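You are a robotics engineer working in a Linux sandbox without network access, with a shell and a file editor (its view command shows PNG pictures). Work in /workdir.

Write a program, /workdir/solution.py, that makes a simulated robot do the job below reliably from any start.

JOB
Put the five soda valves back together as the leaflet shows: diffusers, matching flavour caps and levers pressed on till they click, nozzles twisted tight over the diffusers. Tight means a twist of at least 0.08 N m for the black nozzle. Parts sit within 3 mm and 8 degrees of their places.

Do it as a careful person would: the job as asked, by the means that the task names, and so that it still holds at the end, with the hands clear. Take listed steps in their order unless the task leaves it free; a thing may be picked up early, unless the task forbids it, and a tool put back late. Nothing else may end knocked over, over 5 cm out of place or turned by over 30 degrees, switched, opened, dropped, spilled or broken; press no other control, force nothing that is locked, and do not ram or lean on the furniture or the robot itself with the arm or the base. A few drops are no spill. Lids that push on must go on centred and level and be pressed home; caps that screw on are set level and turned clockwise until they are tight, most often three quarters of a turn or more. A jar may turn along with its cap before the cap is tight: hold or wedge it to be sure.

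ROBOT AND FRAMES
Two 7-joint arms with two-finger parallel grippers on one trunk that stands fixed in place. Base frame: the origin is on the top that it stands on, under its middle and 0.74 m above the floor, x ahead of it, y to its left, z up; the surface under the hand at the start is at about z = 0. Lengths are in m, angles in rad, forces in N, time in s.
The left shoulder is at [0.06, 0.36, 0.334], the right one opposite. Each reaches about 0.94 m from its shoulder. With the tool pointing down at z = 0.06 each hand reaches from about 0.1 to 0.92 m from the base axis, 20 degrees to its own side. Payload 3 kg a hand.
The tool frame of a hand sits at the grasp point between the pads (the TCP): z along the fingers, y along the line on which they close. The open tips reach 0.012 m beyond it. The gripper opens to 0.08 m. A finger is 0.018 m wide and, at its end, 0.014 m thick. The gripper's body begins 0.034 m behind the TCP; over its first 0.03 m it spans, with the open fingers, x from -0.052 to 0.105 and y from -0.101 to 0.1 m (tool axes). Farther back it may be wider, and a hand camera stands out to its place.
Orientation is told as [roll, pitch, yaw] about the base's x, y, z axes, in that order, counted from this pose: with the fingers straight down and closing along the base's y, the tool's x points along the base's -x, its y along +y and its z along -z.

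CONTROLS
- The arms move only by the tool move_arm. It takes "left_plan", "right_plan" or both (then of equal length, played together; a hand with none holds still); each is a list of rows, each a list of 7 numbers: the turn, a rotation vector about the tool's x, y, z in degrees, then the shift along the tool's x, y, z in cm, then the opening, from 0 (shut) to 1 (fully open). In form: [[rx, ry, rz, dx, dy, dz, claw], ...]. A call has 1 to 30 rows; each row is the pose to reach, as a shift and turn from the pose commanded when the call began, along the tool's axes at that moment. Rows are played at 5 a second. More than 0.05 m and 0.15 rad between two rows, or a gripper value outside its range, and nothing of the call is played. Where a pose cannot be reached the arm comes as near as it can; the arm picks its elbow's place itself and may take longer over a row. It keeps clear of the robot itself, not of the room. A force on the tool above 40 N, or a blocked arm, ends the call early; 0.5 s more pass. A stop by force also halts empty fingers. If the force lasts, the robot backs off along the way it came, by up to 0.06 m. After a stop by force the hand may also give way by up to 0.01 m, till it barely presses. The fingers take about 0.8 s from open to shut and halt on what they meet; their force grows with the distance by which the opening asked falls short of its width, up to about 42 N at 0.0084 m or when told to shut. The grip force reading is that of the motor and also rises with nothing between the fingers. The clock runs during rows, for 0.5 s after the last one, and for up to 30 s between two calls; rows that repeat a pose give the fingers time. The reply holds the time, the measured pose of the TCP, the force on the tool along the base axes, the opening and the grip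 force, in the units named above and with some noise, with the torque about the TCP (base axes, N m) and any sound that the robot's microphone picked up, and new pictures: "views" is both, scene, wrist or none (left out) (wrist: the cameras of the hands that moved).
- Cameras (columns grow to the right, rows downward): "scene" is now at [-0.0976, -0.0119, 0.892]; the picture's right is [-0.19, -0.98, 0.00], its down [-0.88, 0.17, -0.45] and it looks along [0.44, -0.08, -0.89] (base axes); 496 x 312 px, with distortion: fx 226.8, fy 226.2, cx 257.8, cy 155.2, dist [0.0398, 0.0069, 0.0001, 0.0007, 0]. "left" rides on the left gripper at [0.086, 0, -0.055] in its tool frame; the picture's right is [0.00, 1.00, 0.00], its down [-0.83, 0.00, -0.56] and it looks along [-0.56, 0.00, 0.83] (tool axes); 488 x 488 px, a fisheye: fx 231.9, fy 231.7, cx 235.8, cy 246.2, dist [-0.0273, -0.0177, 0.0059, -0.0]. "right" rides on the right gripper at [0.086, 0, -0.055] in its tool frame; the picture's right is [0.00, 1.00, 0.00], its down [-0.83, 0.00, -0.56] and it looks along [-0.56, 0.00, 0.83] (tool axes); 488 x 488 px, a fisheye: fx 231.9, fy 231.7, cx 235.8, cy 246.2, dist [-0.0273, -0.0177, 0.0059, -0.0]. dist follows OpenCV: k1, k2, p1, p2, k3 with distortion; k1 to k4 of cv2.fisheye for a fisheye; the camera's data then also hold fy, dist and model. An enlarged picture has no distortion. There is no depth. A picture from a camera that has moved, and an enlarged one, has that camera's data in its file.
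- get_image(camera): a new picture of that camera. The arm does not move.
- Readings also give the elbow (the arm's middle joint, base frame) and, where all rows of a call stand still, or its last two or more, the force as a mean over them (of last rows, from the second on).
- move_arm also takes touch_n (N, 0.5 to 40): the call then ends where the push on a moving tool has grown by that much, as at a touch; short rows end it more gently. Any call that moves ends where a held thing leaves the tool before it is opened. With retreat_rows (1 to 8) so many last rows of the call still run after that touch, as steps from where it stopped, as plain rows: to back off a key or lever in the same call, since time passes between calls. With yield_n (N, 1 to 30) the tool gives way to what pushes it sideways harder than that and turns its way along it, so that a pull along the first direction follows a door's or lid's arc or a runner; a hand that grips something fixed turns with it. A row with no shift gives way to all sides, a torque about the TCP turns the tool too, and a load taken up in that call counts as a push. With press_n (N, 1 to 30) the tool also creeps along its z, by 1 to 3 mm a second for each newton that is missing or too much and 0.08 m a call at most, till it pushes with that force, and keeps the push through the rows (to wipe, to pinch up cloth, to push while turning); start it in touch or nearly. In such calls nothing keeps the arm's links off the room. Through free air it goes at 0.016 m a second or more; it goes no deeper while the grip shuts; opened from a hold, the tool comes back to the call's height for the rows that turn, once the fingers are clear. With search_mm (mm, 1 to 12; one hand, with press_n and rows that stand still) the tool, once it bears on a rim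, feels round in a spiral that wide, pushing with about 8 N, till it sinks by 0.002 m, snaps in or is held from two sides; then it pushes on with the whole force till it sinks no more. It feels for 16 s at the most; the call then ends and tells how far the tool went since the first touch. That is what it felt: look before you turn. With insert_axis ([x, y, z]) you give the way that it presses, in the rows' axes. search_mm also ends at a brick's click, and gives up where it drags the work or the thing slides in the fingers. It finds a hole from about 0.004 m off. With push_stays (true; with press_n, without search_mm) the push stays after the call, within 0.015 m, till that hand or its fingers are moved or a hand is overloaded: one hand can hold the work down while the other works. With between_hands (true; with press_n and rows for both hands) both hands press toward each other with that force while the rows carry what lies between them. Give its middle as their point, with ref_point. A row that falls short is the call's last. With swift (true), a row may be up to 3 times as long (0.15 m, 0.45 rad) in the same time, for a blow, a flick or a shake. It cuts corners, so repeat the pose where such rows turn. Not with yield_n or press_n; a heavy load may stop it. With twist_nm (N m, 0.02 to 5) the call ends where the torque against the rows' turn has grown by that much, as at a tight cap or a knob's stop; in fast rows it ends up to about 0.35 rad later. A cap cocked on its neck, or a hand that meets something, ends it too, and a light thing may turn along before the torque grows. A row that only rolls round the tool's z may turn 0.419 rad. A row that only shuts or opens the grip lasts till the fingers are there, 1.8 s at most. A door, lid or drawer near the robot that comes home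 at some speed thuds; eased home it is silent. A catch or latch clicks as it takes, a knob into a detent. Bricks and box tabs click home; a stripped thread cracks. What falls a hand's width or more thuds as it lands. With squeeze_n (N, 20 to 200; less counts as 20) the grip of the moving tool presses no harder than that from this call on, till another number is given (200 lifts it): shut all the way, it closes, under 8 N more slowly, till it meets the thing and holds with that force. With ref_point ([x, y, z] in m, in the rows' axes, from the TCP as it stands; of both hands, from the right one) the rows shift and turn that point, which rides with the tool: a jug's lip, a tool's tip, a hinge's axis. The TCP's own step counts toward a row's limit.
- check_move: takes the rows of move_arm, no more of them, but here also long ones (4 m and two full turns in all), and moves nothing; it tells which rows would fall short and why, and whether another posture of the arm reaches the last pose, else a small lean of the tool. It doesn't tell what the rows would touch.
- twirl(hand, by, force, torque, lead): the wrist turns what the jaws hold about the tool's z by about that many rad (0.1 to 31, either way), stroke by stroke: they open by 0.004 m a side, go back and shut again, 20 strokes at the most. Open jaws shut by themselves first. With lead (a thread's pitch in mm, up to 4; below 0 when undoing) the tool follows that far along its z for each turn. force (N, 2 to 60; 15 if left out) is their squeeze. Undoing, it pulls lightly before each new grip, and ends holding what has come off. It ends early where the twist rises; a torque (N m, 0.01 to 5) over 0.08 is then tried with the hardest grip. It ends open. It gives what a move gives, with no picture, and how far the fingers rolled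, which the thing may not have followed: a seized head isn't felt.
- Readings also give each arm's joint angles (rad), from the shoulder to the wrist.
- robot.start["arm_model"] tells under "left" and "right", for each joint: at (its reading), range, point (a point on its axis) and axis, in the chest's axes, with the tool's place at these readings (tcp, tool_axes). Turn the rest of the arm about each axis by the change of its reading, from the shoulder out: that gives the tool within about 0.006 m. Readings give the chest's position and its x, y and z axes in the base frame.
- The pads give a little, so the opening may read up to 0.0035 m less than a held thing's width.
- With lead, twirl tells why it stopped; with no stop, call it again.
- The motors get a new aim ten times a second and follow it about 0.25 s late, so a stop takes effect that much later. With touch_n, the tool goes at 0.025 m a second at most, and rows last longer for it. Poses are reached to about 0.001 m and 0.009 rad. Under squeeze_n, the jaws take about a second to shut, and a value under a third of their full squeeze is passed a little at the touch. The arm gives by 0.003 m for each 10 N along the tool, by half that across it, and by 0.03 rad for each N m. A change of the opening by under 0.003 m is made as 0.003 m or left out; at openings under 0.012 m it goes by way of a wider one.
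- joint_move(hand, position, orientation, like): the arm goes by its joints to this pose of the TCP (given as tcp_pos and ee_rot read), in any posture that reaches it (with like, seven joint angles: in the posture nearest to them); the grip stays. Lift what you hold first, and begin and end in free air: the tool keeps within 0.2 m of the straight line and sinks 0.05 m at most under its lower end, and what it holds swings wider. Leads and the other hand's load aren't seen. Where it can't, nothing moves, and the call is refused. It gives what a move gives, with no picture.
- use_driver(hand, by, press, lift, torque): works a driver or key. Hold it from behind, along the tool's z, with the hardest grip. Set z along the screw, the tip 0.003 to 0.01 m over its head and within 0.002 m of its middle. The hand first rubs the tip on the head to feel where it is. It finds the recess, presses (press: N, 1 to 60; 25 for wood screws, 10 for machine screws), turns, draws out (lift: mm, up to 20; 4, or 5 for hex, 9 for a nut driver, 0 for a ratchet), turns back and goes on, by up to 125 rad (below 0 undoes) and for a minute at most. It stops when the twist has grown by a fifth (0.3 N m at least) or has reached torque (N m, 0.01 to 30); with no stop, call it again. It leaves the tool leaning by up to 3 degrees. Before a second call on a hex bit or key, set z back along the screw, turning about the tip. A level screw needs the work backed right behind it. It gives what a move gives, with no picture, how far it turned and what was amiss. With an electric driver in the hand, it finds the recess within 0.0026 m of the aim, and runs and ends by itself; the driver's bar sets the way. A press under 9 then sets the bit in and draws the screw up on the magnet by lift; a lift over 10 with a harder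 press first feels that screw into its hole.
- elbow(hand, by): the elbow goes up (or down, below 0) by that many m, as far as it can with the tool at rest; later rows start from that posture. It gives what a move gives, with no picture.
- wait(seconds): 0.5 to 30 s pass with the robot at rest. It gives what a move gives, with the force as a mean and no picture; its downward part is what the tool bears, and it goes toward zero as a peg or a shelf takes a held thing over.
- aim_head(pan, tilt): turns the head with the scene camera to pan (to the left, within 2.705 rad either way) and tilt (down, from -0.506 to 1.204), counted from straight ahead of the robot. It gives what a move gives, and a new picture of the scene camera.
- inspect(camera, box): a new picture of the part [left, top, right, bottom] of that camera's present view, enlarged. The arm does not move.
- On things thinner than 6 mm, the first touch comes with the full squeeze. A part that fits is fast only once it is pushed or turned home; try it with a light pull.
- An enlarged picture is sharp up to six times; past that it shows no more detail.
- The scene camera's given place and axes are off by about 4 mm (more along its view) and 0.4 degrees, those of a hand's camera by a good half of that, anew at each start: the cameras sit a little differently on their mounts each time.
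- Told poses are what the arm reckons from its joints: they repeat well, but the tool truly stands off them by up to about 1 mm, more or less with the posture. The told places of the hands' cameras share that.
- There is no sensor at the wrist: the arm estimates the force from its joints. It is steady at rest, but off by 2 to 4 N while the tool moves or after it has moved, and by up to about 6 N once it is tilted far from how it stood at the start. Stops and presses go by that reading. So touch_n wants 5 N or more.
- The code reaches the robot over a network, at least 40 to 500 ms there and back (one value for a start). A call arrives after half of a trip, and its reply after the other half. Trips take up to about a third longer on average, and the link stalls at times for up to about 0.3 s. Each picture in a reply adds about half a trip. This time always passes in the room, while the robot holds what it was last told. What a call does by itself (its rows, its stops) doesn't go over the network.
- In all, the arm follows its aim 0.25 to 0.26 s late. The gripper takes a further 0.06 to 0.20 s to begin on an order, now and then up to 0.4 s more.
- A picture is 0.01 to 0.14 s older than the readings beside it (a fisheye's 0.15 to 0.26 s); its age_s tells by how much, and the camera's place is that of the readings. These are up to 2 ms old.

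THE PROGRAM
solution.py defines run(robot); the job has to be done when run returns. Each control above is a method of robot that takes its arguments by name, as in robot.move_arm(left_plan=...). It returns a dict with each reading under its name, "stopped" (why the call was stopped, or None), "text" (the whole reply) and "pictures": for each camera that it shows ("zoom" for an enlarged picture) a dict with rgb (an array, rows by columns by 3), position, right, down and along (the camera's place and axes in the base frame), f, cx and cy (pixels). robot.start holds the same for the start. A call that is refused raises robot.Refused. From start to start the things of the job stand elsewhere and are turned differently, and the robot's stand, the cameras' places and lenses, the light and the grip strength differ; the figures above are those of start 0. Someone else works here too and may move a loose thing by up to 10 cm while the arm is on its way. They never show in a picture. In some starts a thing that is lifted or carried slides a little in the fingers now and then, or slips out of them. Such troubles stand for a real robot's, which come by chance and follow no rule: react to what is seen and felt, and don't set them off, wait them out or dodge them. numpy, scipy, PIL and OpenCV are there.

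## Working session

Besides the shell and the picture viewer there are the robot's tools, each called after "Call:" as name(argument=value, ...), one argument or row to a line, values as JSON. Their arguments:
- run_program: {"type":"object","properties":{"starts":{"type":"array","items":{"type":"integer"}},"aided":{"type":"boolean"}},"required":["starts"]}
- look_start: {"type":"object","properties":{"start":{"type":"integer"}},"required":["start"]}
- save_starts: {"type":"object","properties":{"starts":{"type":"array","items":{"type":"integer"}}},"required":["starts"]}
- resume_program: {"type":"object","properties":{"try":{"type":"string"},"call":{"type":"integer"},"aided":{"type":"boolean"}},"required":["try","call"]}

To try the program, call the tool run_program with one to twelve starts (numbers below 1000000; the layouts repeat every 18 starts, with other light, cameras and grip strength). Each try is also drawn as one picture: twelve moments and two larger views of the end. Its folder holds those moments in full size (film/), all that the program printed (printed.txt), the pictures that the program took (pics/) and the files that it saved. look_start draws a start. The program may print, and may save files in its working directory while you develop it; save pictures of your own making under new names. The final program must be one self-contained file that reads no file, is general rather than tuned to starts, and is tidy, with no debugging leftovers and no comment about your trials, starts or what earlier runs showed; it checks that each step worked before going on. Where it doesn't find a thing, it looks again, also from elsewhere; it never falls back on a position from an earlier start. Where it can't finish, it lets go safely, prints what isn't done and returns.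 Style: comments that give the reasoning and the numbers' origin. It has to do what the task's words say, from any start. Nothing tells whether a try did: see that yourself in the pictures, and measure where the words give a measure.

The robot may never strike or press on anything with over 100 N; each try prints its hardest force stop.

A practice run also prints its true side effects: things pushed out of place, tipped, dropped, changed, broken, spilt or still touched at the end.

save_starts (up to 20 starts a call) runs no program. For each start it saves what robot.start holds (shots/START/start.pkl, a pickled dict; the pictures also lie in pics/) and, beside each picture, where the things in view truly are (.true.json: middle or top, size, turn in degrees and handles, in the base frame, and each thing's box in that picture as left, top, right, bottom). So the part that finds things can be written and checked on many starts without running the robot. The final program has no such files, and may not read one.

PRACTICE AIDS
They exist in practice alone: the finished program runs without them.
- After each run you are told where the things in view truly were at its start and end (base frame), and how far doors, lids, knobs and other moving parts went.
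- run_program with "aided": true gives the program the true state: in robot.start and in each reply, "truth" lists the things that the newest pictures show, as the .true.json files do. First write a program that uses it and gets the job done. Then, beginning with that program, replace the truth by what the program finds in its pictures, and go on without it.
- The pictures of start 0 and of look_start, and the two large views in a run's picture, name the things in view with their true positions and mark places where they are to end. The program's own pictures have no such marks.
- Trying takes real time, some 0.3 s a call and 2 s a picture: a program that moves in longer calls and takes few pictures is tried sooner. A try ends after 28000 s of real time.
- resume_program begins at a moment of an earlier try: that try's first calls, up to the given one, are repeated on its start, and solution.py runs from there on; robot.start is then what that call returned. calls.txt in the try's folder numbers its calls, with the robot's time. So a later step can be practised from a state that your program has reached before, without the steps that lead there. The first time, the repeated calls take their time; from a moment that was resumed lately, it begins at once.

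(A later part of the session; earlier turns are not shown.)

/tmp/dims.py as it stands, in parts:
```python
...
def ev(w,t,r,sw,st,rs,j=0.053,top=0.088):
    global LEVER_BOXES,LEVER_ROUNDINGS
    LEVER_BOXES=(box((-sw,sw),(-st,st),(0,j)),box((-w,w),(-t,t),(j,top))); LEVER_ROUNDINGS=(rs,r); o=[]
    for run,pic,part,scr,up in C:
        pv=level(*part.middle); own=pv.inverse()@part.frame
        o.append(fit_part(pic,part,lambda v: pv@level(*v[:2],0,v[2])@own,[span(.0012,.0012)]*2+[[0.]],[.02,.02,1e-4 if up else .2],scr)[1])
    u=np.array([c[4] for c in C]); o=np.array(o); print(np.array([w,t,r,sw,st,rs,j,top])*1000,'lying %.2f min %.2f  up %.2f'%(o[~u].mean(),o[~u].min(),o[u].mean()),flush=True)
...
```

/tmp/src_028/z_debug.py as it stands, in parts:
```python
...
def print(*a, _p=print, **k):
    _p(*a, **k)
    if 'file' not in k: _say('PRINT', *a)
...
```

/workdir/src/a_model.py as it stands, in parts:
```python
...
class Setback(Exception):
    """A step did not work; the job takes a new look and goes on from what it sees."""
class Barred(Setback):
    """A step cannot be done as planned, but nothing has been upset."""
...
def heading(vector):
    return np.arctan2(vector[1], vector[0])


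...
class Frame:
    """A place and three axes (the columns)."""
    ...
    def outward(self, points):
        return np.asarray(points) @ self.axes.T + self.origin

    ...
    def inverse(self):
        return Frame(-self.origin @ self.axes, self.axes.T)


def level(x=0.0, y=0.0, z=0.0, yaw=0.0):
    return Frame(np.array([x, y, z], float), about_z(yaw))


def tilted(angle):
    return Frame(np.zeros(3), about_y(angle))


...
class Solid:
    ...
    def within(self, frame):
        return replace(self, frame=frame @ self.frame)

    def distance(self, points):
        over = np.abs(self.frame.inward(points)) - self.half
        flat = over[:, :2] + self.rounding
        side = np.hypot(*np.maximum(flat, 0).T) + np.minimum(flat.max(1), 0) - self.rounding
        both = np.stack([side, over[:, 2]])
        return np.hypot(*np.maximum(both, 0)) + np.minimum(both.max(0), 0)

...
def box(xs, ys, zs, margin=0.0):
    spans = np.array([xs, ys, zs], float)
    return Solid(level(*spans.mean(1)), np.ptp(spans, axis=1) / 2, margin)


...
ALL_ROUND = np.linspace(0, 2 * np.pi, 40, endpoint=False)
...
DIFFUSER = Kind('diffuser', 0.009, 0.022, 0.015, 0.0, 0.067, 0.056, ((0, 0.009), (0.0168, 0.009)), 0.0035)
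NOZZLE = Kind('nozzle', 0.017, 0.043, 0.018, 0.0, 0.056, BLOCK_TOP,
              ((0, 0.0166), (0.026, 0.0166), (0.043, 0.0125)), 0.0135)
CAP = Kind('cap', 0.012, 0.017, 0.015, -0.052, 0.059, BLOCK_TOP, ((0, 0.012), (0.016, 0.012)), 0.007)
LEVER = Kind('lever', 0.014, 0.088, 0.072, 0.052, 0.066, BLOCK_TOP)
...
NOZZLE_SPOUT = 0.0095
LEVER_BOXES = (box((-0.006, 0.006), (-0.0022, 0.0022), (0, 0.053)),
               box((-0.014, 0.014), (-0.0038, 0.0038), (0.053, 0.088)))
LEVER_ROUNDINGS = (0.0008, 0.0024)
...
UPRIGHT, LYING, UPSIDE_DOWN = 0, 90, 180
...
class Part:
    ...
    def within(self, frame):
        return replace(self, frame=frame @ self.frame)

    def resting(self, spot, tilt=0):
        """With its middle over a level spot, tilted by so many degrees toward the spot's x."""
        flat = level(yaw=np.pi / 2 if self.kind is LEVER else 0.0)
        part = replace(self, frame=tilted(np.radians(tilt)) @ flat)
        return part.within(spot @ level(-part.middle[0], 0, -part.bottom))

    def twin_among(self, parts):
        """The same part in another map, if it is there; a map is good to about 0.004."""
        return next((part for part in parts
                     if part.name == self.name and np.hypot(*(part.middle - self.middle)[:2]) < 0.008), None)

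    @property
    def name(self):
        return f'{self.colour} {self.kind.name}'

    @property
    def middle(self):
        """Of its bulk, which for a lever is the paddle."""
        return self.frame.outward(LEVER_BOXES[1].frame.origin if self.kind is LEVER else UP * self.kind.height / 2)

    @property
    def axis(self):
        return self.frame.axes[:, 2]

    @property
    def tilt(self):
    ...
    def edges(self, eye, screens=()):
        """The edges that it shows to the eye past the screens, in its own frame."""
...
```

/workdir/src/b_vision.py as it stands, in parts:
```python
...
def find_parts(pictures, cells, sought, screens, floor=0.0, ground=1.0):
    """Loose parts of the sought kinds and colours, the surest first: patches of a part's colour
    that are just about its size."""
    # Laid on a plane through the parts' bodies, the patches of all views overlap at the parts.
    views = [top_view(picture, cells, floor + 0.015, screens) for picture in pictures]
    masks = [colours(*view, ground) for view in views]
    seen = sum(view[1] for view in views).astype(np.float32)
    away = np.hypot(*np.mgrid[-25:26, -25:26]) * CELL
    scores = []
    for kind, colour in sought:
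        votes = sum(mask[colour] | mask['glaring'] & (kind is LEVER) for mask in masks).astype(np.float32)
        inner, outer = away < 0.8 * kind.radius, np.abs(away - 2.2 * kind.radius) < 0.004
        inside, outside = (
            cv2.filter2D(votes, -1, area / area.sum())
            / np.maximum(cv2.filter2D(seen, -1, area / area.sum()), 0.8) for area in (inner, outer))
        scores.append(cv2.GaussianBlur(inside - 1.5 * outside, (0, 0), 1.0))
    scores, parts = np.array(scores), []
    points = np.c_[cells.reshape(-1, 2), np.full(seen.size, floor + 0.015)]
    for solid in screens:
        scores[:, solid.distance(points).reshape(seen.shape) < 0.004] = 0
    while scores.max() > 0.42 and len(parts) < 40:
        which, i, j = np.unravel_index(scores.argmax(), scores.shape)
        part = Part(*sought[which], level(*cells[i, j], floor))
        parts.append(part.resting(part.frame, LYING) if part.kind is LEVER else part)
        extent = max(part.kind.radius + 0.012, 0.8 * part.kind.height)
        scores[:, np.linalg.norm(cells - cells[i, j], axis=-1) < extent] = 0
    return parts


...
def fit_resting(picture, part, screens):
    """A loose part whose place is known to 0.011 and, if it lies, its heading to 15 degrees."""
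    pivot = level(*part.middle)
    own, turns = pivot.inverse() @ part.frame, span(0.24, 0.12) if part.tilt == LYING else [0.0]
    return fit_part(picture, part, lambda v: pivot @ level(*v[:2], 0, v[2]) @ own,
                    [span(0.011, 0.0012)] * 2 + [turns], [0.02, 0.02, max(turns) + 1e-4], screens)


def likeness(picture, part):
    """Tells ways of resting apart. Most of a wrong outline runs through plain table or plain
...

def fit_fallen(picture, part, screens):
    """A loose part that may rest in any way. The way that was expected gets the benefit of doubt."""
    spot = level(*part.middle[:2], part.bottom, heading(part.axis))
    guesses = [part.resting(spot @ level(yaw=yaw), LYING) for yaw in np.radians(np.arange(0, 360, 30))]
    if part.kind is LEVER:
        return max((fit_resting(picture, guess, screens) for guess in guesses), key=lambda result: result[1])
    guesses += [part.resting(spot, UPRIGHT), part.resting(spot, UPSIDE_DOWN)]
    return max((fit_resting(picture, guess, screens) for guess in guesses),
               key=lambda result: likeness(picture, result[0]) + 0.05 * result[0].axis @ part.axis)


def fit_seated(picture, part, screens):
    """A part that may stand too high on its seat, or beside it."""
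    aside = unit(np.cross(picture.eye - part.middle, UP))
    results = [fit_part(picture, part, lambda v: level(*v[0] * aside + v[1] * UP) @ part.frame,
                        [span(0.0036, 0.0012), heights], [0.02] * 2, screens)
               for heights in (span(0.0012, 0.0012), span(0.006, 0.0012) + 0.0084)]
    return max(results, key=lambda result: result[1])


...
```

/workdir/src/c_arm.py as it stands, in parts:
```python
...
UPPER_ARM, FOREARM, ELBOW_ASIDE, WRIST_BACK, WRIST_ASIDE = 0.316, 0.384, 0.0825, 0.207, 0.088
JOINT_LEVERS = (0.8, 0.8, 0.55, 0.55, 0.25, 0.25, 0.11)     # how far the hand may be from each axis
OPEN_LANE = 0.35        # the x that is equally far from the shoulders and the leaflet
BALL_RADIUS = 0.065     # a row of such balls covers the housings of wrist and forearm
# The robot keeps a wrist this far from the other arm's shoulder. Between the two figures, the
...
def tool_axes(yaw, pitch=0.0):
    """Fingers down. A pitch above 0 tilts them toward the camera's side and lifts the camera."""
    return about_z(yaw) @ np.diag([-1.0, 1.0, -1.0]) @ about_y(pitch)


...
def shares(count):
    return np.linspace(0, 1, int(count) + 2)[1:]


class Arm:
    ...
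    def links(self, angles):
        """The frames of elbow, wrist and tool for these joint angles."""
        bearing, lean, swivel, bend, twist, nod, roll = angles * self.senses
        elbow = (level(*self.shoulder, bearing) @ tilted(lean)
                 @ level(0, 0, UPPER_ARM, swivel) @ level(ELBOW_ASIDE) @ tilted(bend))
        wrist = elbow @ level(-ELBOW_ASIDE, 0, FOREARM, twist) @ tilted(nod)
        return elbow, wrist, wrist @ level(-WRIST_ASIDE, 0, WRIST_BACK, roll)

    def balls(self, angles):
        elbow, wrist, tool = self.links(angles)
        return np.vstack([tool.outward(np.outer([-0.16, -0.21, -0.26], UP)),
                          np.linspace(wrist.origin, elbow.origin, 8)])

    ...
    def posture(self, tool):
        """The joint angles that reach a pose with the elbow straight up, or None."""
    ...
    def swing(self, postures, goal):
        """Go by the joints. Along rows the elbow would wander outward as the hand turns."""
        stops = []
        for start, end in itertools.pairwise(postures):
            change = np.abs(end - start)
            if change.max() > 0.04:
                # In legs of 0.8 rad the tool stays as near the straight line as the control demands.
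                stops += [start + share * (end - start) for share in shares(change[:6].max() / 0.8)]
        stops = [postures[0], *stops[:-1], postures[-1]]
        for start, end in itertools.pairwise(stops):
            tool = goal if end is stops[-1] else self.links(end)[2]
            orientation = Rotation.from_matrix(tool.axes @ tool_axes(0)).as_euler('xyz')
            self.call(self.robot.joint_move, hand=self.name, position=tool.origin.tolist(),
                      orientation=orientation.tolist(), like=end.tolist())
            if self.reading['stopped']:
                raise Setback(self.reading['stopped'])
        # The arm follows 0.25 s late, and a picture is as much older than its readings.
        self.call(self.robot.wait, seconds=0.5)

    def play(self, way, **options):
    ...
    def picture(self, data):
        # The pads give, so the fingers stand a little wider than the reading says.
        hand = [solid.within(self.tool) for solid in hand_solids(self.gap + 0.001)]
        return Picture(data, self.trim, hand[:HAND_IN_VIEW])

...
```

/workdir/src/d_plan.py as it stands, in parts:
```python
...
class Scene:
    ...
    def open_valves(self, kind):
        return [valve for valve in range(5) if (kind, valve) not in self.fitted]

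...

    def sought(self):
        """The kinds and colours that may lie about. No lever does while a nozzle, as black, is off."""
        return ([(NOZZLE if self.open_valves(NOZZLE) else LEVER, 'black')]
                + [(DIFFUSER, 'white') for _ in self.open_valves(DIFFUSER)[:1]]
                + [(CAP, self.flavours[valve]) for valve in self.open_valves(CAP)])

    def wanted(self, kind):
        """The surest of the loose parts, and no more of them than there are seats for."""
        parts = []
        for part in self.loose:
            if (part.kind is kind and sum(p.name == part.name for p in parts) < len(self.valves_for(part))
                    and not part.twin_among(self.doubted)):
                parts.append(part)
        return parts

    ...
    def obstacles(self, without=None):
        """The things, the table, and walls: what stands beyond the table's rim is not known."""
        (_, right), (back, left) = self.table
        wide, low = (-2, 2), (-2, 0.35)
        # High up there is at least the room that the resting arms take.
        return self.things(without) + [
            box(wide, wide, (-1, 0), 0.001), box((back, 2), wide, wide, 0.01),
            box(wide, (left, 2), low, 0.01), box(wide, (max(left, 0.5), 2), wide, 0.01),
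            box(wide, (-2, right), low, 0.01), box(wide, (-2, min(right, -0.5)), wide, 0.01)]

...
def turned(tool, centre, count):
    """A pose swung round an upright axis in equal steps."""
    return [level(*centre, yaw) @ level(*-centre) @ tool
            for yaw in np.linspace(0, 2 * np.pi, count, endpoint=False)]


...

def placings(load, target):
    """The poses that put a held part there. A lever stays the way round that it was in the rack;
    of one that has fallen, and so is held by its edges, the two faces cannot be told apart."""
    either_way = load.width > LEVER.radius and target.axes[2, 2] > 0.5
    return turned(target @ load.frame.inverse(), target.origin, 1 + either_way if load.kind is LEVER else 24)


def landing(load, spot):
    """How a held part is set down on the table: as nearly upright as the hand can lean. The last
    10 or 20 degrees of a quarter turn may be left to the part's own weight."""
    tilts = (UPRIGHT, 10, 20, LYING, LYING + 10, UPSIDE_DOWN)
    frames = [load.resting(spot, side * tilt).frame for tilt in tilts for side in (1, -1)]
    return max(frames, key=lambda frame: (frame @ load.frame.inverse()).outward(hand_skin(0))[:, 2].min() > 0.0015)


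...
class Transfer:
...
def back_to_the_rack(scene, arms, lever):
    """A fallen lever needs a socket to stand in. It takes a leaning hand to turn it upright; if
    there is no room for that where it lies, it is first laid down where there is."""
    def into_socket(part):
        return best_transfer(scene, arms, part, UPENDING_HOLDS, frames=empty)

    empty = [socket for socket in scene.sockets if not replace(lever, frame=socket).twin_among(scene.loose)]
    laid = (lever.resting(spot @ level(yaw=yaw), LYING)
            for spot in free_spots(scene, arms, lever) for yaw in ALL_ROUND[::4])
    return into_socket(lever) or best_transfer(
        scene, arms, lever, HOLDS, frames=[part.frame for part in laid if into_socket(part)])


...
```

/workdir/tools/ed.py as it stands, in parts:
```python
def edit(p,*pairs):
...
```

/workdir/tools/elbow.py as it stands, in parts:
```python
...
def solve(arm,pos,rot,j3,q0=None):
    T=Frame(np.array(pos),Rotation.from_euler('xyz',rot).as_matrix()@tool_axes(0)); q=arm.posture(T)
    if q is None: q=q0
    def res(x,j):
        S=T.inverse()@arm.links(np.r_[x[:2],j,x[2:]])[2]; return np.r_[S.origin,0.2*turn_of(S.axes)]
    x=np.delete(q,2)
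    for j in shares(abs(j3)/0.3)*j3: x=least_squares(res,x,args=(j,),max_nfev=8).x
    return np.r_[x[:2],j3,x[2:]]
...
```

```bash
cd /workdir; cat src/z_debug.py; cat tools/drop.py; cat tools/build.sh; cat tools/ev.sh; cat tools/dev.py; cat /tmp/dims.py | head -60
```

```text
# ================= DEBUG HOOKS (development only)
import pickle as _pk, time as _t, traceback as _tb
np.set_printoptions(precision=4, suppress=True, linewidth=200)
_LOG = []; _S = {'n': 0, 'truth': None, 'clock': 0, 't0': _t.time()}
def _say(*a):
    with open('trace.txt', 'a') as f: print(f"[{_S['n']} {_S['clock']:.0f}s]", *a, file=f)
class _Spy:
    def __init__(s, robot): s._r = robot; s.start = robot.start; s.Refused = robot.Refused
    def __getattr__(s, name):
        def call(**kw):
            try: r = getattr(s._r, name)(**kw); _S['n'] += 1
            except s.Refused as e: _say('  REFUSED', name, kw.get('position'), str(e)[:300]); raise
            if r.get('truth'): _S['truth'] = r['truth']
            _S['clock'] = r.get('clock', _S['clock'])
            h = kw.get('hand') or next((k[:-5] for k in kw if k.endswith('_plan')), None)
            if name == 'check_move':
                if 'short' in r['text']: _say('  CHECK', r['text'][:260])
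            elif h and 'clock' in r:
                extra = [l[:200] for l in r['text'].split('\n') if not l.startswith(('clock', 'left_', 'right_', 'chest', 'head pan', 'left joints', 'right joints', 'stops so'))]
                _say('   .', name[:5], h[0], {k: v for k, v in kw.items() if not k.endswith(('_plan', 'axis', 'hand', 'position', 'orientation', 'like'))} or '', *[r[h + k] for k in ('_tcp_pos', '_ee_rot', '_contact_force', '_finger_gap')], 'j3', r[h + '_joint angles'][2], 'el', r[h + '_elbow'][2], extra or '', r['stopped'] if name == 'twirl' else '')
            return r
        return call
def _near(part):
    T = [t for t in _S['truth'] or [] if t['name'].endswith(part.kind.name)]
    if not T: return ''
    mid = part.frame.outward(UP * part.kind.height / 2); t = min(T, key=lambda t: np.linalg.norm(mid - t['centre']))
    return f"vs truth {np.round((mid - t['centre']) * 1000, 1)} tilt {t['tilt']} {t['name']}"
def _wrap(name, tell):
    old = globals()[name]
    def new(*a, **k):
        if _S.get('in'): return old(*a, **k)
        t = _t.time(); _S['in'] = name == 'fit_fallen'; r = old(*a, **k); _S['in'] = False; _LOG.append((name, _S['n'], _freeze(a), _freeze(r), _S['truth'])); _say(name, tell(a, r), '%.1fs' % (_t.time() - t)); return r
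    globals()[name] = new
def _freeze(x):
    if isinstance(x, Picture):
        d = dict(x.data); key = id(x.data['rgb'])
        d['rgb'] = _S.setdefault(key, (x.data['rgb'], cv2.imencode('.png', np.asarray(x.data['rgb']))[1]))[1]
        step = x.told.inverse() @ x.camera
        return ('@Picture', d, np.r_[step.origin, turn_of(step.axes)], _freeze(x.screens))
    if isinstance(x, Frame): return ('@Frame', x.origin, x.axes)
    if isinstance(x, Solid): return ('@Solid', _freeze(x.frame), x.half, x.margin, x.rounding)
    if isinstance(x, Kind): return ('@Kind', x.name)
    if isinstance(x, Part): return ('@Part', _freeze(x.kind), x.colour, _freeze(x.frame))
    if isinstance(x, Scene): return ('@Scene', _freeze(vars(x)))
    if isinstance(x, (Arm, Transfer)): return None
    if isinstance(x, dict): return {_freeze(k): _freeze(v) for k, v in x.items()}
    if isinstance(x, (list, tuple)): return type(x)(_freeze(v) for v in x)
    if isinstance(x, np.ndarray) and x.ndim == 3: return ('@grid', x[0, 0], x[-1, -1])
    return x
for _n in [n for n in globals() if n in ('fit_resting', 'fit_held', 'fit_seated', 'fit_fallen')]:
    _wrap(_n, lambda a, r: f"{r[0].name} {r[0].middle} sup {r[1]:.2f} moved {np.round((r[0].middle - a[1].middle) * 1000, 1)} axis {r[0].axis.round(2)} {_near(r[0])}")
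_wrap('fit_block', lambda a, r: np.round((r.origin - a[1].origin) * 1000, 2))
_wrap('calibrate', lambda a, r: f"{len(a[0])} views trim {r[0]} block {r[1].origin} {heading(r[1].axes[:, 0]):.4f} sup {r[2]:.2f}")
_wrap('locate', lambda a, r: f"{r[0].origin} {heading(r[0].axes[:, 0]):.3f} {r[1]:.2f}")
_wrap('table_bounds', lambda a, r: r)
_wrap('ring_flavours', lambda a, r: r)
_wrap('find_parts', lambda a, r: [f"{p.name} {p.middle[:2].round(3)}" for p in r])
_wrap('find_levers', lambda a, r: [p.middle[:2].round(3) for p in r])
_wrap('plan', lambda a, r: r and f"{r.part.name} {r.part.middle[:2]} {r.arm.name} valve {r.valve} to {r.target.origin} grips {len(r.grips)} pitch {np.degrees(np.arcsin(r.grips[0].axes[2,0])):.0f} cost {r.cost:.2f}")
_run = run
def print(*a, _p=print, **k):
    _p(*a, **k)
    if 'file' not in k: _say('PRINT', *a)
def run(robot):
    try: _run(_Spy(robot))
    finally:
        _pk.dump(_LOG, open('log.pkl', 'wb')); print('calls', _S['n'], 'clock', _S['clock'], 'real %.0f' % (_t.time() - _S['t0']))

# practice only: let parts fall on their way
_carry = Job.carry
def _dropping(self, arm, target):
    rng = _S.setdefault('rng', np.random.default_rng(int(abs(self.robot.start['pictures']['left']['f']) * 1e4)))
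    k = arm.load.kind.name
    if 'drops' not in _S: _S['drops'] = {n: int(p + rng.uniform()) for n, p in DROPS.items()}
    left = _S['drops']
    if not (left.get(k) and target.origin[2] > 0.045 and arm.held.tilt == 0 and rng.uniform() < 0.6):
        return _carry(self, arm, target)
    left[k] -= 1
    if rng.uniform() < OVER_BLOCK:
        _carry(self, arm, target); arm.move(raised(arm.tool, 0.03)); arm.move(level(*rng.uniform(-.04, .04, 2)) @ arm.tool)
    else:
        way = unit((target.origin - arm.tool.origin) * [1, 1, 0]) * rng.uniform(0.0, .1)
        if k == 'lever': way = np.array([rng.uniform(0.3, 0.38) - arm.tool.origin[0] - 0.365 + self.scene.block.origin[0], 0, 0])
        with suppress(Setback):
            arm.move(raised(arm.tool, 0.05)); arm.move(level(*way, 0) @ arm.tool @ level(yaw=rng.uniform(-.6, .6)) @ tilted(rng.uniform(0.1, .4)))
    arm.opening = arm.gap + 0.012; load, arm.load = arm.load, None; arm.play([arm.tool]); arm.load = load
    _say('DROPPED', k, arm.tool.origin); arm.set_fingers(0.0); arm.set_fingers(0.0)
Job.carry = _dropping
#!/bin/sh
cd /workdir; cat src/[a-y]_*.py > solution.py; [ "$1" = final ] || cat src/z_debug.py >> solution.py; python -m pyflakes solution.py 2>/dev/null; python -c "import runpy; runpy.run_path('solution.py')"; wc -l solution.py
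#!/bin/sh
# ev.sh run [fromcall tocall]: the events of a run
awk -v a=${2:-0} -v b=${3:-99999} '{n=substr($1,2)+0} n>=a && n<=b' /workdir/runs/$1/trace.txt | grep -E "PRINT|DROPPED|valve None|plan None|fit_fallen|REFUSED" | sed -E 's/ [0-9]+s\]/]/; s/Looking again: //; s/(black|white) //g; s/ (cup lever|[a-z]+ flavour cap)//; s/valve None //; s/  +/ /g; s/\[ /[/g; s/ [0-9.]+s$//; s/moved \[[^]]*\] //; s/([0-9]\.[0-9]{3})[0-9]/\1/g' | cut -c1-${W:-140}
import sys,pickle,glob,time,os
sys.path.insert(0,'/workdir/tools')
for f in sorted(glob.glob('/workdir/src/[a-y]_*.py')): exec(compile(open(f).read(),f,'exec'))
def toolframe(r,h): return Frame(np.array(r[h+'_tcp_pos']),Rotation.from_euler('xyz',r[h+'_ee_rot']).as_matrix()@np.diag([-1.,1,-1]))
def overlay(pic,part,text='',size=360,screens=()):
    e=part.edges(pic.eye,[*screens,*pic.screens]); px=pic.project(part.frame.outward(e[:,:3]))
    if not len(px): px=pic.project(part.middle[None])
    c=(px.max(0)+px.min(0))/2; w=max(np.ptp(px,axis=0).max()*0.85,30); s=size/2/w
    im=cv2.warpAffine(np.ascontiguousarray(pic.data['rgb'][...,::-1]),np.array([[s,0,size/2-s*c[0]],[0,s,size/2-s*c[1]]]),(size,size),flags=cv2.INTER_CUBIC)
    im=(255*(im/255.)**0.7).astype(np.uint8)
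    for p in (px-c)*s+size/2: cv2.circle(im,(int(round(p[0])),int(round(p[1]))),1,(0,0,255) if part.colour not in('red','orange') else (0,255,0),-1)
    for k,t in enumerate(text.split('\n')): cv2.putText(im,t,(2,12+13*k),0,0.42,(0,255,255))
    return im
def mont(ims,cols,out='/tmp/a.png'):
    H=max(i.shape[0] for i in ims);W=max(i.shape[1] for i in ims); M=np.zeros((-(-len(ims)//cols)*H,cols*W,3),np.uint8)
    for k,i in enumerate(ims): M[k//cols*H:k//cols*H+i.shape[0],k%cols*W:k%cols*W+i.shape[1]]=i
    cv2.imwrite(out,M)
def thaw(x):
    if isinstance(x,tuple) and x and isinstance(x[0],str) and x[0].startswith('@'):
        k=x[0][1:]
        if k=='Picture':
            d=dict(x[1]); d['rgb']=cv2.imdecode(d['rgb'],1); return Picture(d,x[2],thaw(x[3]))
        if k=='Kind': return globals()[x[1].upper()]
        if k=='grid': return grid(*zip(x[1],x[2]+CELL/2))
        if k=='Scene':
            s=Scene.__new__(Scene); vars(s).update(thaw(x[1])); return s
        return globals()[k](*map(thaw,x[1:]))
    if isinstance(x,dict): return {thaw(k):thaw(v) for k,v in x.items()}
    if isinstance(x,(list,tuple)): return type(x)(thaw(v) for v in x)
    return x
def entries(run,*names):
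    for name,n,a,r,truth in pickle.load(open(sorted(glob.glob(f'/workdir/runs/{run}*/log.pkl'),key=len)[0],'rb')):
        if name in names: yield name,n,thaw(a),thaw(r),truth
np.set_printoptions(precision=4,suppress=True,linewidth=200)
class _R: pass
def make_arms():
    rb=_R(); rb.start=pickle.load(open('/workdir/shots/0/start.pkl','rb')); return [Arm(rb,'left'),Arm(rb,'right')]
def rpy(t): return Rotation.from_matrix(t.axes@tool_axes(0)).as_euler('xyz')
def put(arm,angles):
    t=arm.links(angles)[2]; arm.reading=dict(arm.reading); arm.reading[arm.name+'_joint angles']=angles; arm.reading[arm.name+'_tcp_pos']=t.origin; arm.reading[arm.name+'_ee_rot']=rpy(t); arm.reading[arm.name+'_finger_gap']=arm.opening
exec(open('/workdir/tools/dev.py').read())
from scipy.optimize import minimize
C=[]
for run in ('029_start44','029_start39','029_start46','028_start34'):
    seen=set(); k=0
    for e in list(entries(run,'fit_fallen','fit_resting'))[::-1]:
        if e[2][1].kind is LEVER and e[1] not in seen and e[3][1]>.5 and e[3][0].middle[0]<.55:
            seen.add(e[1]); up=e[3][0].tilt==0
            if sum(c[0]==run and c[4]==up for c in C)<(2 if up else 3): C.append((run,e[2][0],e[3][0],e[2][2],up))
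def ev(w,t,r,sw,st,rs,j=0.053,top=0.088):
    global LEVER_BOXES,LEVER_ROUNDINGS
    LEVER_BOXES=(box((-sw,sw),(-st,st),(0,j)),box((-w,w),(-t,t),(j,top))); LEVER_ROUNDINGS=(rs,r); o=[]
    for run,pic,part,scr,up in C:
        pv=level(*part.middle); own=pv.inverse()@part.frame
        o.append(fit_part(pic,part,lambda v: pv@level(*v[:2],0,v[2])@own,[span(.0012,.0012)]*2+[[0.]],[.02,.02,1e-4 if up else .2],scr)[1])
    u=np.array([c[4] for c in C]); o=np.array(o); print(np.array([w,t,r,sw,st,rs,j,top])*1000,'lying %.2f min %.2f  up %.2f'%(o[~u].mean(),o[~u].min(),o[u].mean()),flush=True)
ev(.014,.0038,.0024,.006,.0022,.0008)
ev(.0135,.0038,.0024,.006,.0022,.0008)
ev(.014,.0038,.0034,.006,.0022,.0008)
ev(.014,.0038,.0024,.0056,.0022,.0008)
ev(.014,.0038,.0024,.006,.0022,.0008,.054)
ev(.014,.0038,.0024,.006,.0022,.0008,.052)
ev(.014,.0038,.0024,.006,.0022,.0008,.053,.087)
ev(.014,.0038,.0024,.006,.0022,.0008,.055,.089)
```

```bash
cd /workdir; cat tools/ed.py; cat tools/elbow.py; cat tools/plansim.py; grep -h table_bounds runs/028_*/trace.txt runs/029_*/trace.txt | cut -c1-120
```

```text
def edit(p,*pairs):
    p='/workdir/src/'+p; s=open(p).read()
    for a,b in zip(pairs[::2],pairs[1::2]):
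        k=a[0] if isinstance(a,tuple) else a
        if s.count(k)!=1 or isinstance(a,tuple) and a[1] and s.find(a[1],s.index(k)+1)<0: print('!!! SKIPPED',s.count(k),repr(a)[:200]); continue
        if isinstance(a,tuple):   # from marker up to (not including) marker
            i=s.index(a[0]); j=s.index(a[1],i+1) if a[1] else len(s); s=s[:i]+b+s[j:]
        else: s=s.replace(a,b)
    open(p,'w').write(s)
exec(open('/workdir/tools/dev.py').read())
import re
arms=dict(zip('lr',make_arms()))
def solve(arm,pos,rot,j3,q0=None):
    T=Frame(np.array(pos),Rotation.from_euler('xyz',rot).as_matrix()@tool_axes(0)); q=arm.posture(T)
    if q is None: q=q0
    def res(x,j):
        S=T.inverse()@arm.links(np.r_[x[:2],j,x[2:]])[2]; return np.r_[S.origin,0.2*turn_of(S.axes)]
    x=np.delete(q,2)
    for j in shares(abs(j3)/0.3)*j3: x=least_squares(res,x,args=(j,),max_nfev=8).x
    return np.r_[x[:2],j3,x[2:]]
def housing(arm,q):
    e=arm.links(q)[0]
    P=[(0.052*np.cos(a),y,0.052*np.sin(a)) for a in ALL_ROUND[::4] for y in (-.105,.105)]+[(-0.0825+0.055*np.cos(a),0.055*np.sin(a),z) for a in ALL_ROUND[::4] for z in (0.05,.124)]
    return e.outward(P)
if len(sys.argv)<2:
  for edge,pos,rot,j3 in ((-.59,(0.3359,-0.3024,0.1923),(0.01,0.22,2.052),-.531),(-.59,(0.3961,-0.1995,0.4186),(0.024,-0.126,1.311),-.401),(-.69,(0.3367,-0.3335,0.241),(-0.011,0.206,2.091),-.757),(-.69,(0.3354,-0.3356,0.2146),(0.007,0.213,2.119),-.84)):
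    q=solve(arms['r'],pos,rot,j3,np.array([0,-.2,0,2.7,0,.6,rot[2]])); H=housing(arms['r'],q); print(q,arms['r'].links(q)[0].origin,H[H[:,1].argmin()],edge)
for run in sys.argv[1:]:
    txt=open(f'/workdir/runs/{run}/trace.txt').read(); b=[float(x) for x in re.findall(r'-?\d+\.\d*',[l for l in txt.split('\n') if 'table_bounds' in l][0])]
    out={'l':[],'r':[]}; last={}
    for m in re.finditer(r'\[(\d+) \d+s\]    \. (\w+) (\w) (?:\{.*?\})? ?(\[.*?\]) (\[.*?\]) .*? j3 (\S+)',txt):
        h=m[3]; pos=eval(m[4]); j3=float(m[6])
        if np.hypot(*(np.array(pos)-arms[h].shoulder)[:2])>0.52: continue
        q=last[h]=solve(arms[h],pos,eval(m[5]),j3,last.get(h,arms[h].angles)); H=housing(arms[h],q)
        out[h].append((round(H[:,1].min()-b[1] if h=='r' else b[3]-H[:,1].max(),3),int(m[1]),j3,round(q[0],2),round(q[1],2)))
    print(run,b[1],b[3],*[tuple(map(float,min(out[h]))) for h in 'rl'],'max j3',max(abs(o[2]) for h in 'lr' for o in out[h]))
exec(open('/workdir/tools/dev.py').read())
import json
class R: pass
def scene_of(i):
    T={}
    for f in glob.glob(f'/workdir/shots/{i%18}/pics/*.true.json'):
        for t in json.load(open(f))['things']: T[(t['name'],tuple(t['centre']))]=t
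    lv=[t['centre'] for t in T.values() if 'lever' in t['name']][0]
    rack=level(lv[0]+0.03,lv[1]-0.06); block=rack@level(-0.09,0.335); bx,by=block.origin[:2]
    rng=np.random.default_rng(i)
    sc=Scene((np.array([0,by-0.66]),np.array([bx+0.43,by+0.64])),block,rack,block@level(rng.uniform(0.17,0.22),rng.uniform(-.02,.03),0,rng.uniform(-.11,.11)))
    sc.flavours=['red','green','blue','orange','brown']
    K={'diffuser':DIFFUSER,'nozzle':NOZZLE,'cap':CAP}
    sc.loose=[Part(K[t['name'].split()[-1]],t['name'].split()[0],level(*t['centre'][:2])) for t in T.values() if 'lever' not in t['name']]
    if i>=18:
        sc.loose=[]
        for kind,(y0,y1) in ((DIFFUSER,(0,.52)),(NOZZLE,(-.05,.52)),(CAP,(-.5,.05))):
            k=0
            while k<5:
                q=block.outward([rng.uniform(-.27,.29),rng.uniform(y0,y1),0]); r=kind.radius
                u=block.inward(q); v=rack.inward(q); w=sc.leaflet.inward(q)
                if abs(u[0])<.078+r and abs(u[1])<.193+r or abs(v[0])<.052+r and abs(v[1])<.087+r or w[0]>-.045 and abs(w[1])<.23: continue
                if any(np.linalg.norm(p.frame.origin-q)<.05 for p in sc.loose) or np.hypot(*q[:2])<.16 or np.hypot(q[0]-.06,abs(q[1])-.36)<.125 or np.hypot(u[0]/.3,(abs(u[1])-.25)/.3)>1.05: continue
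                sc.loose.append(Part(kind,sc.flavours[k] if kind is CAP else 'x',level(*q))); k+=1
    else:
        # keep the sheet behind the parts
        while any(sc.leaflet.inward(p.middle)[0]>-.04 and abs(sc.leaflet.inward(p.middle)[1])<.17 for p in sc.loose): sc.leaflet=sc.leaflet@level(.005)
        while any(sc.leaflet.inward(p.middle)[0]>-.02 and 0<sc.leaflet.inward(p.middle)[1]<.24 for p in sc.loose): sc.leaflet=sc.leaflet@level(0,-.005)
    if i<18:
        sc.loose=[Part(K[n.split()[-1]],n.split()[0],level(*c[:2])) for n,c in pickle.load(open('/workdir/tools/lay.pkl','rb'))[i] if 'lever' not in n]
        import re
        for f in sorted(glob.glob('/workdir/runs/0*/trace.txt'))[::-1]:
            if int(f.split('start')[1].split('/')[0])%18==i:
                L=[l for l in open(f) if '] locate' in l]
                if len(L)>2: v=[float(x) for x in re.findall(r'-?\d+\.\d*',L[2])]; sc.leaflet=level(v[0],v[1],0,v[3]); break
    sc.loose+=[Part(LEVER,'black',rack@level(*xy,RACK_TOP,np.pi/2)) for xy in RACK_SOCKETS]
    r=R(); r.start=pickle.load(open(f'/workdir/shots/{i%18}/start.pkl','rb'))
    return sc,[Arm(r,h) for h in('left','right')]
def sim(i):
    sc,arms=scene_of(i); t0=time.time(); o=[]; n=len(sc.loose)
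    for kind in (DIFFUSER,NOZZLE,CAP,LEVER):
        while sc.open_valves(kind) and any(p.kind is kind for p in sc.loose):
            t=plan(sc,arms,kind)
            if not t: o.append('FAIL '+kind.name+str([(sc.block.inward(p.middle)[:2].round(3).tolist(),p.middle[:2].round(2).tolist()) for p in sc.loose if p.kind is kind])); break
            pitch=round(np.degrees(np.arcsin(t.grips[0].axes[2,0]))); rise=round(1000*(t.grips[0].origin[2]-t.part.frame.origin[2]-t.part.kind.grip))
            if t.part.kind is LEVER and opening_for(t.part,t.grips[0])>.03 or abs(pitch)>16 or t.valve is None or rise>3: o.append(f'{t.part.kind.name[:3]} {t.arm.name[0]}p{pitch}+{rise}{"R" if t.valve is None else ""}{"A" if opening_for(t.part,t.grips[0])>.05 else ""}{"!%.0f"%t.cost if t.cost>12 else ""}')
            sc.loose.remove(t.part); q=replace(t.part,frame=t.target)
            if t.valve is None: sc.loose.append(q)
            else: sc.fitted[kind,t.valve]=q
    return i,n,round(time.time()-t0),o
if __name__=='__main__':
    from multiprocessing import Pool
    for r in Pool(2).imap(sim,eval(sys.argv[1])): print(r,flush=True)
[15 15s] table_bounds (array([ 0.  , -0.69]), array([0.794, 0.606])) 1.5s
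[15 14s] table_bounds (array([ 0.   , -0.588]), array([0.798, 0.712])) 3.4s
[15 18s] table_bounds (array([ 0.   , -0.604]), array([0.794, 0.706])) 1.6s
[15 14s] table_bounds (array([ 0.   , -0.698]), array([0.794, 0.606])) 2.4s
[15 13s] table_bounds (array([ 0.   , -0.788]), array([0.794, 0.51 ])) 3.3s
[15 15s] table_bounds (array([ 0.   , -0.796]), array([0.792, 0.502])) 3.4s
[15 15s] table_bounds (array([ 0.  , -0.69]), array([0.8  , 0.612])) 1.7s
[15 14s] table_bounds (array([ 0.   , -0.794]), array([0.804, 0.51 ])) 3.0s
[15 13s] table_bounds (array([ 0.   , -0.696]), array([0.8  , 0.608])) 1.6s
[15 15s] table_bounds (array([ 0.  , -0.69]), array([0.796, 0.608])) 2.4s
[15 14s] table_bounds (array([ 0.  , -0.69]), array([0.8  , 0.612])) 2.8s
[15 14s] table_bounds (array([ 0.  , -0.69]), array([0.8 , 0.61])) 2.2s
[15 15s] table_bounds (array([ 0.   , -0.686]), array([0.792, 0.614])) 2.4s
[15 18s] table_bounds (array([ 0.   , -0.586]), array([0.8 , 0.71])) 4.7s
[15 15s] table_bounds (array([ 0.   , -0.598]), array([0.8 , 0.71])) 5.6s
[15 13s] table_bounds (array([ 0.  , -0.59]), array([0.794, 0.704])) 3.4s
```

```bash
cd /workdir; sed -i '/^ev(/d' /tmp/dims.py; cat >> /tmp/dims.py <<E
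ev(.014,.0038,.0024,.006,.0022,.0008)
ev(.0135,.0038,.0024,.0056,.0022,.0008,.054,.087)
ev(.0135,.0038,.0024,.0056,.0022,.0008,.054,.088)
ev(.0135,.0038,.0024,.0056,.0022,.0008,.055,.088)
ev(.0132,.0038,.0024,.0055,.0022,.0008,.055,.088)
ev(.0135,.0035,.0024,.0056,.002,.0008,.055,.088)
E
time python /tmp/dims.py; python - <<E
import json,glob
T=json.load(open(glob.glob('/workdir/shots/0/pics/*scene*.true.json')[0]))
T=T if isinstance(T,list) else T.get('things',T)
print([t for t in T if 'lever' in t['name']][:1])
E
```

```text
[14.   3.8  2.4  6.   2.2  0.8 53.  88. ] lying 0.60 min 0.47  up 0.80
[13.5  3.8  2.4  5.6  2.2  0.8 54.  87. ] lying 0.75 min 0.58  up 0.78
[13.5  3.8  2.4  5.6  2.2  0.8 54.  88. ] lying 0.73 min 0.56  up 0.82
[13.5  3.8  2.4  5.6  2.2  0.8 55.  88. ] lying 0.71 min 0.56  up 0.75
[13.2  3.8  2.4  5.5  2.2  0.8 55.  88. ] lying 0.69 min 0.55  up 0.76
[13.5  3.5  2.4  5.6  2.   0.8 55.  88. ] lying 0.73 min 0.57  up 0.64
[{'name': 'cup lever', 'centre': [0.425, -0.405, 0.05], 'size': [0.028, 0.008, 0.088], 'yaw': -90.0, 'tilt': 0, 'foot_top_z': [0.006, 0.094], 'box': [319, 117, 328, 128]}]
real	0m18.146s
user	0m15.608s
sys	0m3.059s
```

```bash
cd /workdir/tools && python3 - <<'E'
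from ed import edit
edit('a_model.py',
"""LEVER_BOXES = (box((-0.006, 0.006), (-0.0022, 0.0022), (0, 0.053)),
               box((-0.014, 0.014), (-0.0038, 0.0038), (0.053, 0.088)))""",
"""LEVER_BOXES = (box((-0.0056, 0.0056), (-0.0022, 0.0022), (0, 0.054)),
               box((-0.0135, 0.0135), (-0.0038, 0.0038), (0.054, 0.088)))""",
("    def resting(self, spot, tilt=0):", "    def twin_among"),
'''    def resting(self, spot, tilt=UPRIGHT, on_edge=False):
        """With its middle over a level spot, tilted by so many degrees toward the spot's x."""
        spin = level(yaw=np.pi / 2 if self.kind is LEVER and not on_edge else 0.0)
        part = replace(self, frame=tilted(np.radians(tilt)) @ spin)
        return part.within(spot @ level(-part.middle[0], 0, -part.bottom))

''',
'''    @property
    def bottom(self):''',
'''    @property
    def on_edge(self):
        """A lever may come to lie on the narrow side of its paddle."""
        return self.kind is LEVER and abs(self.frame.axes[2, 0]) > 0.7

    @property
    def bottom(self):''')
edit('b_vision.py',
"""        scores.append(cv2.GaussianBlur(inside - 1.5 * outside, (0, 0), 1.0))
    scores, parts = np.array(scores), []""",
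"""        # A lever on its edge fills only two thirds of such a patch.
        scores.append(cv2.GaussianBlur(inside - 1.5 * outside, (0, 0), 1.0) * (1.5 if kind is LEVER else 1))
    scores, parts = np.reshape(scores, (-1, *seen.shape)), []""",
"solid.distance(points).reshape(seen.shape) < 0.004] = 0", "solid.distance(points).reshape(seen.shape) < solid.margin + 0.004] = 0",
"while scores.max() > 0.42", "while scores.max(initial=0) > 0.42",
("def fit_fallen(", "def fit_seated"),
'''def fit_fallen(picture, part, screens):
    """A loose part that may rest in any way. The way that was expected gets the benefit of doubt."""
    def attempt(*way):
        seen, support = fit_resting(picture, part.resting(*way), screens)
        # A guess that is largely hidden would be borne out by the edges of what hides it.
        shown = len(seen.edges(picture.eye, screens)) / len(seen.edges(picture.eye))
        return seen, support * min(shown / 0.7, 1)

    spot = level(*part.middle[:2], part.bottom, heading(part.axis))
    spots = [spot @ level(yaw=yaw) for yaw in np.radians(np.arange(0, 360, 30))]
    if part.kind is LEVER:
        return max((attempt(spot, LYING, on_edge) for spot in spots for on_edge in (False, True)),
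                   key=lambda result: result[1])
    results = [attempt(spot, UPRIGHT), attempt(spot, UPSIDE_DOWN), *(attempt(spot, LYING) for spot in spots)]
    return max(results, key=lambda result: likeness(picture, result[0]) + 0.05 * result[0].axis @ part.axis)


''')
edit('c_arm.py',
"BALL_RADIUS = 0.065     # a row of such balls covers the housings of wrist and forearm",
"BALL_RADIUS = 0.065     # a row of such balls covers the housings of wrist, forearm and elbow",
"""                          np.linspace(wrist.origin, elbow.origin, 8)])""",
"""                          np.linspace(wrist.origin, elbow.origin, 8),
                          elbow.outward([[0, -0.055, 0], [0, 0.055, 0], [-ELBOW_ASIDE, 0, 0.09]])])""",
("            change = np.abs(end - start)\n", "        stops = [postures[0]"),
"""            change = np.abs(end - start)
            if change.max() > 0.04:
                stops += [start + share * (end - start) for share in shares((change / LONGEST_LEG).max())]
""",
"""                raise Setback(self.reading['stopped'])
        # The arm follows""",
"""                raise Setback(self.reading['stopped'])
            if np.linalg.norm(self.links(self.angles)[0].origin - self.links(end)[0].origin) > 0.08:
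                raise Barred(f'the {self.name} elbow has not come to the planned place')
        # The arm follows""",
"OPEN_LANE = 0.35 ",
"""# In legs this short, a move by the joints stays near the straight line and so keeps its posture.
LONGEST_LEG = 6 * (0.8,) + (1.5,)
OPEN_LANE = 0.35 """)
edit('d_plan.py',
"(max(left, 0.5), 2)", "(max(left, 0.57), 2)", "(-2, min(right, -0.5))", "(-2, min(right, -0.57))",
("    def sought(self):", "    def wanted"),
'''    def sought(self):
        """The kinds and colours that may lie about. No lever does while a nozzle, as black, is off."""
        racked = sum(part.in_rack for part in self.loose)
        black = [NOZZLE] * len(self.open_valves(NOZZLE)) + [LEVER] * (len(self.open_valves(LEVER)) - racked)
        return ([(kind, 'black') for kind in black[:1]]
                + [(DIFFUSER, 'white') for _ in self.open_valves(DIFFUSER)[:1]]
                + [(CAP, self.flavours[valve]) for valve in self.open_valves(CAP)])

''',
("def placings(", "def landing"),
'''def placings(load, target):
    """The poses that put a held part there. A round part may face any way."""
    return turned(target @ load.frame.inverse(), target.origin, 1 if load.kind is LEVER else 24)


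''',
("    empty = [socket for socket", "    return into_socket(lever)"),
'''    # Its two faces are alike, so it may go in either way round.
    empty = [frame for socket in scene.sockets for frame in turned(socket, socket.origin, 2)
             if not replace(lever, frame=socket).twin_among(scene.loose)]
    laid = (lever.resting(spot @ level(yaw=yaw), LYING, lever.on_edge)
            for spot in free_spots(scene, arms, lever) for yaw in ALL_ROUND[::4])
''')
E
grep -n "sockets" ../src/*.py
```

```text
../src/d_plan.py:40:        self.sockets = []       # the frames of the levers that were taken from the rack
../src/d_plan.py:288:    empty = [frame for socket in scene.sockets for frame in turned(socket, socket.origin, 2)
../src/e_job.py:303:            self.scene.sockets.append(seen.frame)
```

```bash
cd /workdir; for r in 028 029; do grep -h '\. joint' runs/${r}_*/trace.txt | grep -oE 'j3 \S+' | awk '{v=$2<0?-$2:$2; b=int(v/0.05); h[b]++} END{for(k in h) printf "%.2f:%d ", k*0.05,h[k]; print ""}' | tr ' ' '\n' | sort -n | tr '\n' ' '; echo; done; grep -H '\. joint' runs/028_*/trace.txt runs/029_*/trace.txt| awk '{for(i=1;i<=NF;i++) if($i=="j3"){v=$(i+1); if(v>0.15||v<-0.15) print}}' | cut -c1-170 | head -20
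```

```text
 0.00:1416 0.05:278 0.10:100 0.15:46 0.20:23 0.25:23 0.30:9 0.35:5 0.50:2 0.55:1 0.60:1 0.65:1 
 0.00:1462 0.05:312 0.10:58 0.15:43 0.20:10 0.25:4 0.30:7 0.35:2 0.40:3 0.55:1 0.65:1 
runs/028_start21/trace.txt:[18 29s]    . joint l  [0.3638, 0.1058, 0.1352] [-0.002, 0.002, 1.22] [2.1, 2.3, 1.5] 0.0799 j3 0.18 el 0.6531  
runs/028_start21/trace.txt:[22 32s]    . joint l  [0.3638, 0.1059, 0.1353] [0.0, 0.003, 1.218] [2.2, 2.2, 1.6] 0.0799 j3 0.18 el 0.6531  
runs/028_start21/trace.txt:[23 35s]    . joint l  [0.3119, -0.0299, 0.1951] [0.002, 0.0, -0.003] [1.0, 3.3, -0.3] 0.0799 j3 0.314 el 0.6519  
runs/028_start21/trace.txt:[27 38s]    . joint l  [0.3119, -0.0298, 0.195] [0.002, 0.0, 0.0] [0.8, 3.4, -0.4] 0.0799 j3 0.314 el 0.6519  
runs/028_start21/trace.txt:[37 50s]    . joint l  [0.3117, -0.03, 0.1651] [0.0, 0.002, -2.705] [1.7, 1.7, 0.4] 0.0799 j3 0.171 el 0.6459  
runs/028_start21/trace.txt:[41 53s]    . joint l  [0.3116, -0.03, 0.165] [0.0, 0.002, -2.705] [1.8, 1.5, 0.0] 0.0799 j3 0.171 el 0.6459  
runs/028_start21/trace.txt:[48 65s]    . joint r  [0.3646, -0.0987, 0.1354] [-0.004, 0.003, -1.225] [1.1, 3.1, 0.0] 0.0799 j3 0.188 el 0.6519  
runs/028_start21/trace.txt:[52 68s]    . joint r  [0.3646, -0.0989, 0.1349] [-0.004, 0.004, -1.223] [1.7, 3.0, -0.4] 0.0799 j3 0.187 el 0.6519  
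runs/028_start21/trace.txt:[63 80s]    . joint r  [0.3129, -0.0307, 0.1357] [0.004, 0.0, 1.396] [1.2, 2.9, 2.6] 0.0799 j3 0.178 el 0.6501  
runs/028_start21/trace.txt:[67 83s]    . joint r  [0.3128, -0.0308, 0.135] [0.004, 0.0, 1.394] [1.3, 2.8, 2.4] 0.0799 j3 0.178 el 0.6501  
runs/028_start21/trace.txt:[228 370s]    . joint l  [0.4499, 0.2845, 0.1306] [-0.006, 0.0, 0.352] [1.0, -0.2, 2.0] 0.044 j3 -0.206 el 0.6518  
runs/028_start21/trace.txt:[238 382s]    . joint l  [0.3662, 0.106, 0.1324] [-0.002, 0.002, 0.525] [0.6, 3.1, 0.3] 0.0332 j3 0.201 el 0.652  
runs/028_start21/trace.txt:[250 398s]    . joint l  [0.3642, 0.105, 0.1362] [0.005, 0.002, 0.526] [1.0, 2.6, 0.7] 0.0443 j3 0.202 el 0.6529  
runs/028_start21/trace.txt:[260 440s]    . joint l  [0.365, 0.1055, 0.1364] [0.0, 0.002, -1.869] [-0.6, 2.0, 1.7] 0.0443 j3 0.201 el 0.653  
runs/028_start21/trace.txt:[453 848s]    . joint r  [0.4944, -0.0624, 0.2407] [0.002, -0.003, 0.485] [0.5, 2.7, -0.1] 0.023 j3 0.253 el 0.6448  
runs/028_start21/trace.txt:[547 1004s]    . joint r  [0.3131, -0.0295, 0.1303] [0.002, -0.003, 0.002] [1.0, 2.3, -0.3] 0.0232 j3 0.206 el 0.6478  
runs/028_start21/trace.txt:[636 1134s]    . joint r  [0.4848, -0.335, 0.1426] [0.002, 0.0, 1.55] [1.0, 3.5, 0.1] 0.0175 j3 -0.229 el 0.6499  
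runs/028_start21/trace.txt:[646 1146s]    . joint r  [0.5103, -0.1203, 0.247] [0.0, 0.0, 1.557] [-0.7, 0.5, -1.5] 0.0076 j3 0.223 el 0.65  
runs/028_start21/trace.txt:[690 1206s]    . joint r  [0.4836, -0.3953, 0.1428] [-0.002, -0.002, 0.742] [-0.3, 2.3, 0.2] 0.0175 j3 -0.332 el 0.65  
runs/028_start21/trace.txt:[691 1208s]    . joint r  [0.4837, -0.3952, 0.1427] [-0.002, -0.002, 1.546] [0.2, 1.6, -0.5] 0.0175 j3 -0.319 el 0.65  
```

```bash
cd /workdir; cat > /tmp/el2.py <<'E'
import sys; sys.argv=sys.argv[:1]
src=open('/workdir/tools/elbow.py').read().split('if len(sys.argv)<2')[0]; exec(src)
out=[]
for f in sorted(glob.glob('/workdir/runs/02[89]_*/trace.txt')):
    txt=open(f).read()
    for m in re.finditer(r'\[(\d+) \d+s\]    \. (joint) (\w) (?:\{.*?\})? ?(\[.*?\]) (\[.*?\]) .*? j3 (\S+)',txt):
        h=m[3]; pos=eval(m[4]); j3=float(m[6])
        if abs(j3)<0.2: continue
        T=Frame(np.array(pos),Rotation.from_euler('xyz',eval(m[5])).as_matrix()@tool_axes(0)); q0=arms[h].posture(T)
        if q0 is None: continue
        q=solve(arms[h],pos,eval(m[5]),j3,q0)
        out.append((round(float(np.linalg.norm(arms[h].links(q)[0].origin-arms[h].links(q0)[0].origin)),3),f.split('/')[3],m[1],h,j3,pos))
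for o in sorted(out)[::-1][:14]: print(o)
E
python /tmp/el2.py
```

```text
(0.099, '029_start49', '1106', 'r', -0.401, [0.3961, -0.1995, 0.4186])
(0.013, '029_start44', '560', 'l', 0.435, [0.3634, 0.039, 0.1305])
(0.004, '029_start49', '428', 'l', 0.595, [0.3648, 0.07, 0.1352])
(0.004, '029_start46', '461', 'l', 0.686, [0.3656, 0.0699, 0.1362])
(0.004, '029_start44', '472', 'r', -0.354, [0.3653, -0.0977, 0.1349])
(0.004, '029_start44', '183', 'r', 0.374, [0.3653, 0.1064, 0.3299])
(0.004, '029_start39', '369', 'l', 0.272, [0.3647, 0.1056, 0.1337])
(0.004, '029_start39', '27', 'l', 0.305, [0.312, -0.0262, 0.195])
(0.004, '029_start39', '135', 'l', 0.202, [0.0822, 0.0846, 0.0767])
(0.004, '029_start39', '130', 'l', 0.202, [0.0823, 0.0843, 0.0779])
(0.004, '028_start43', '27', 'l', 0.297, [0.314, -0.0237, 0.1947])
(0.004, '028_start43', '23', 'l', 0.297, [0.3138, -0.0239, 0.1948])
(0.004, '028_start42', '455', 'r', 0.583, [0.3129, -0.0298, 0.1305])
(0.004, '028_start39', '440', 'r', 0.269, [0.3129, 0.1065, 0.33])
```

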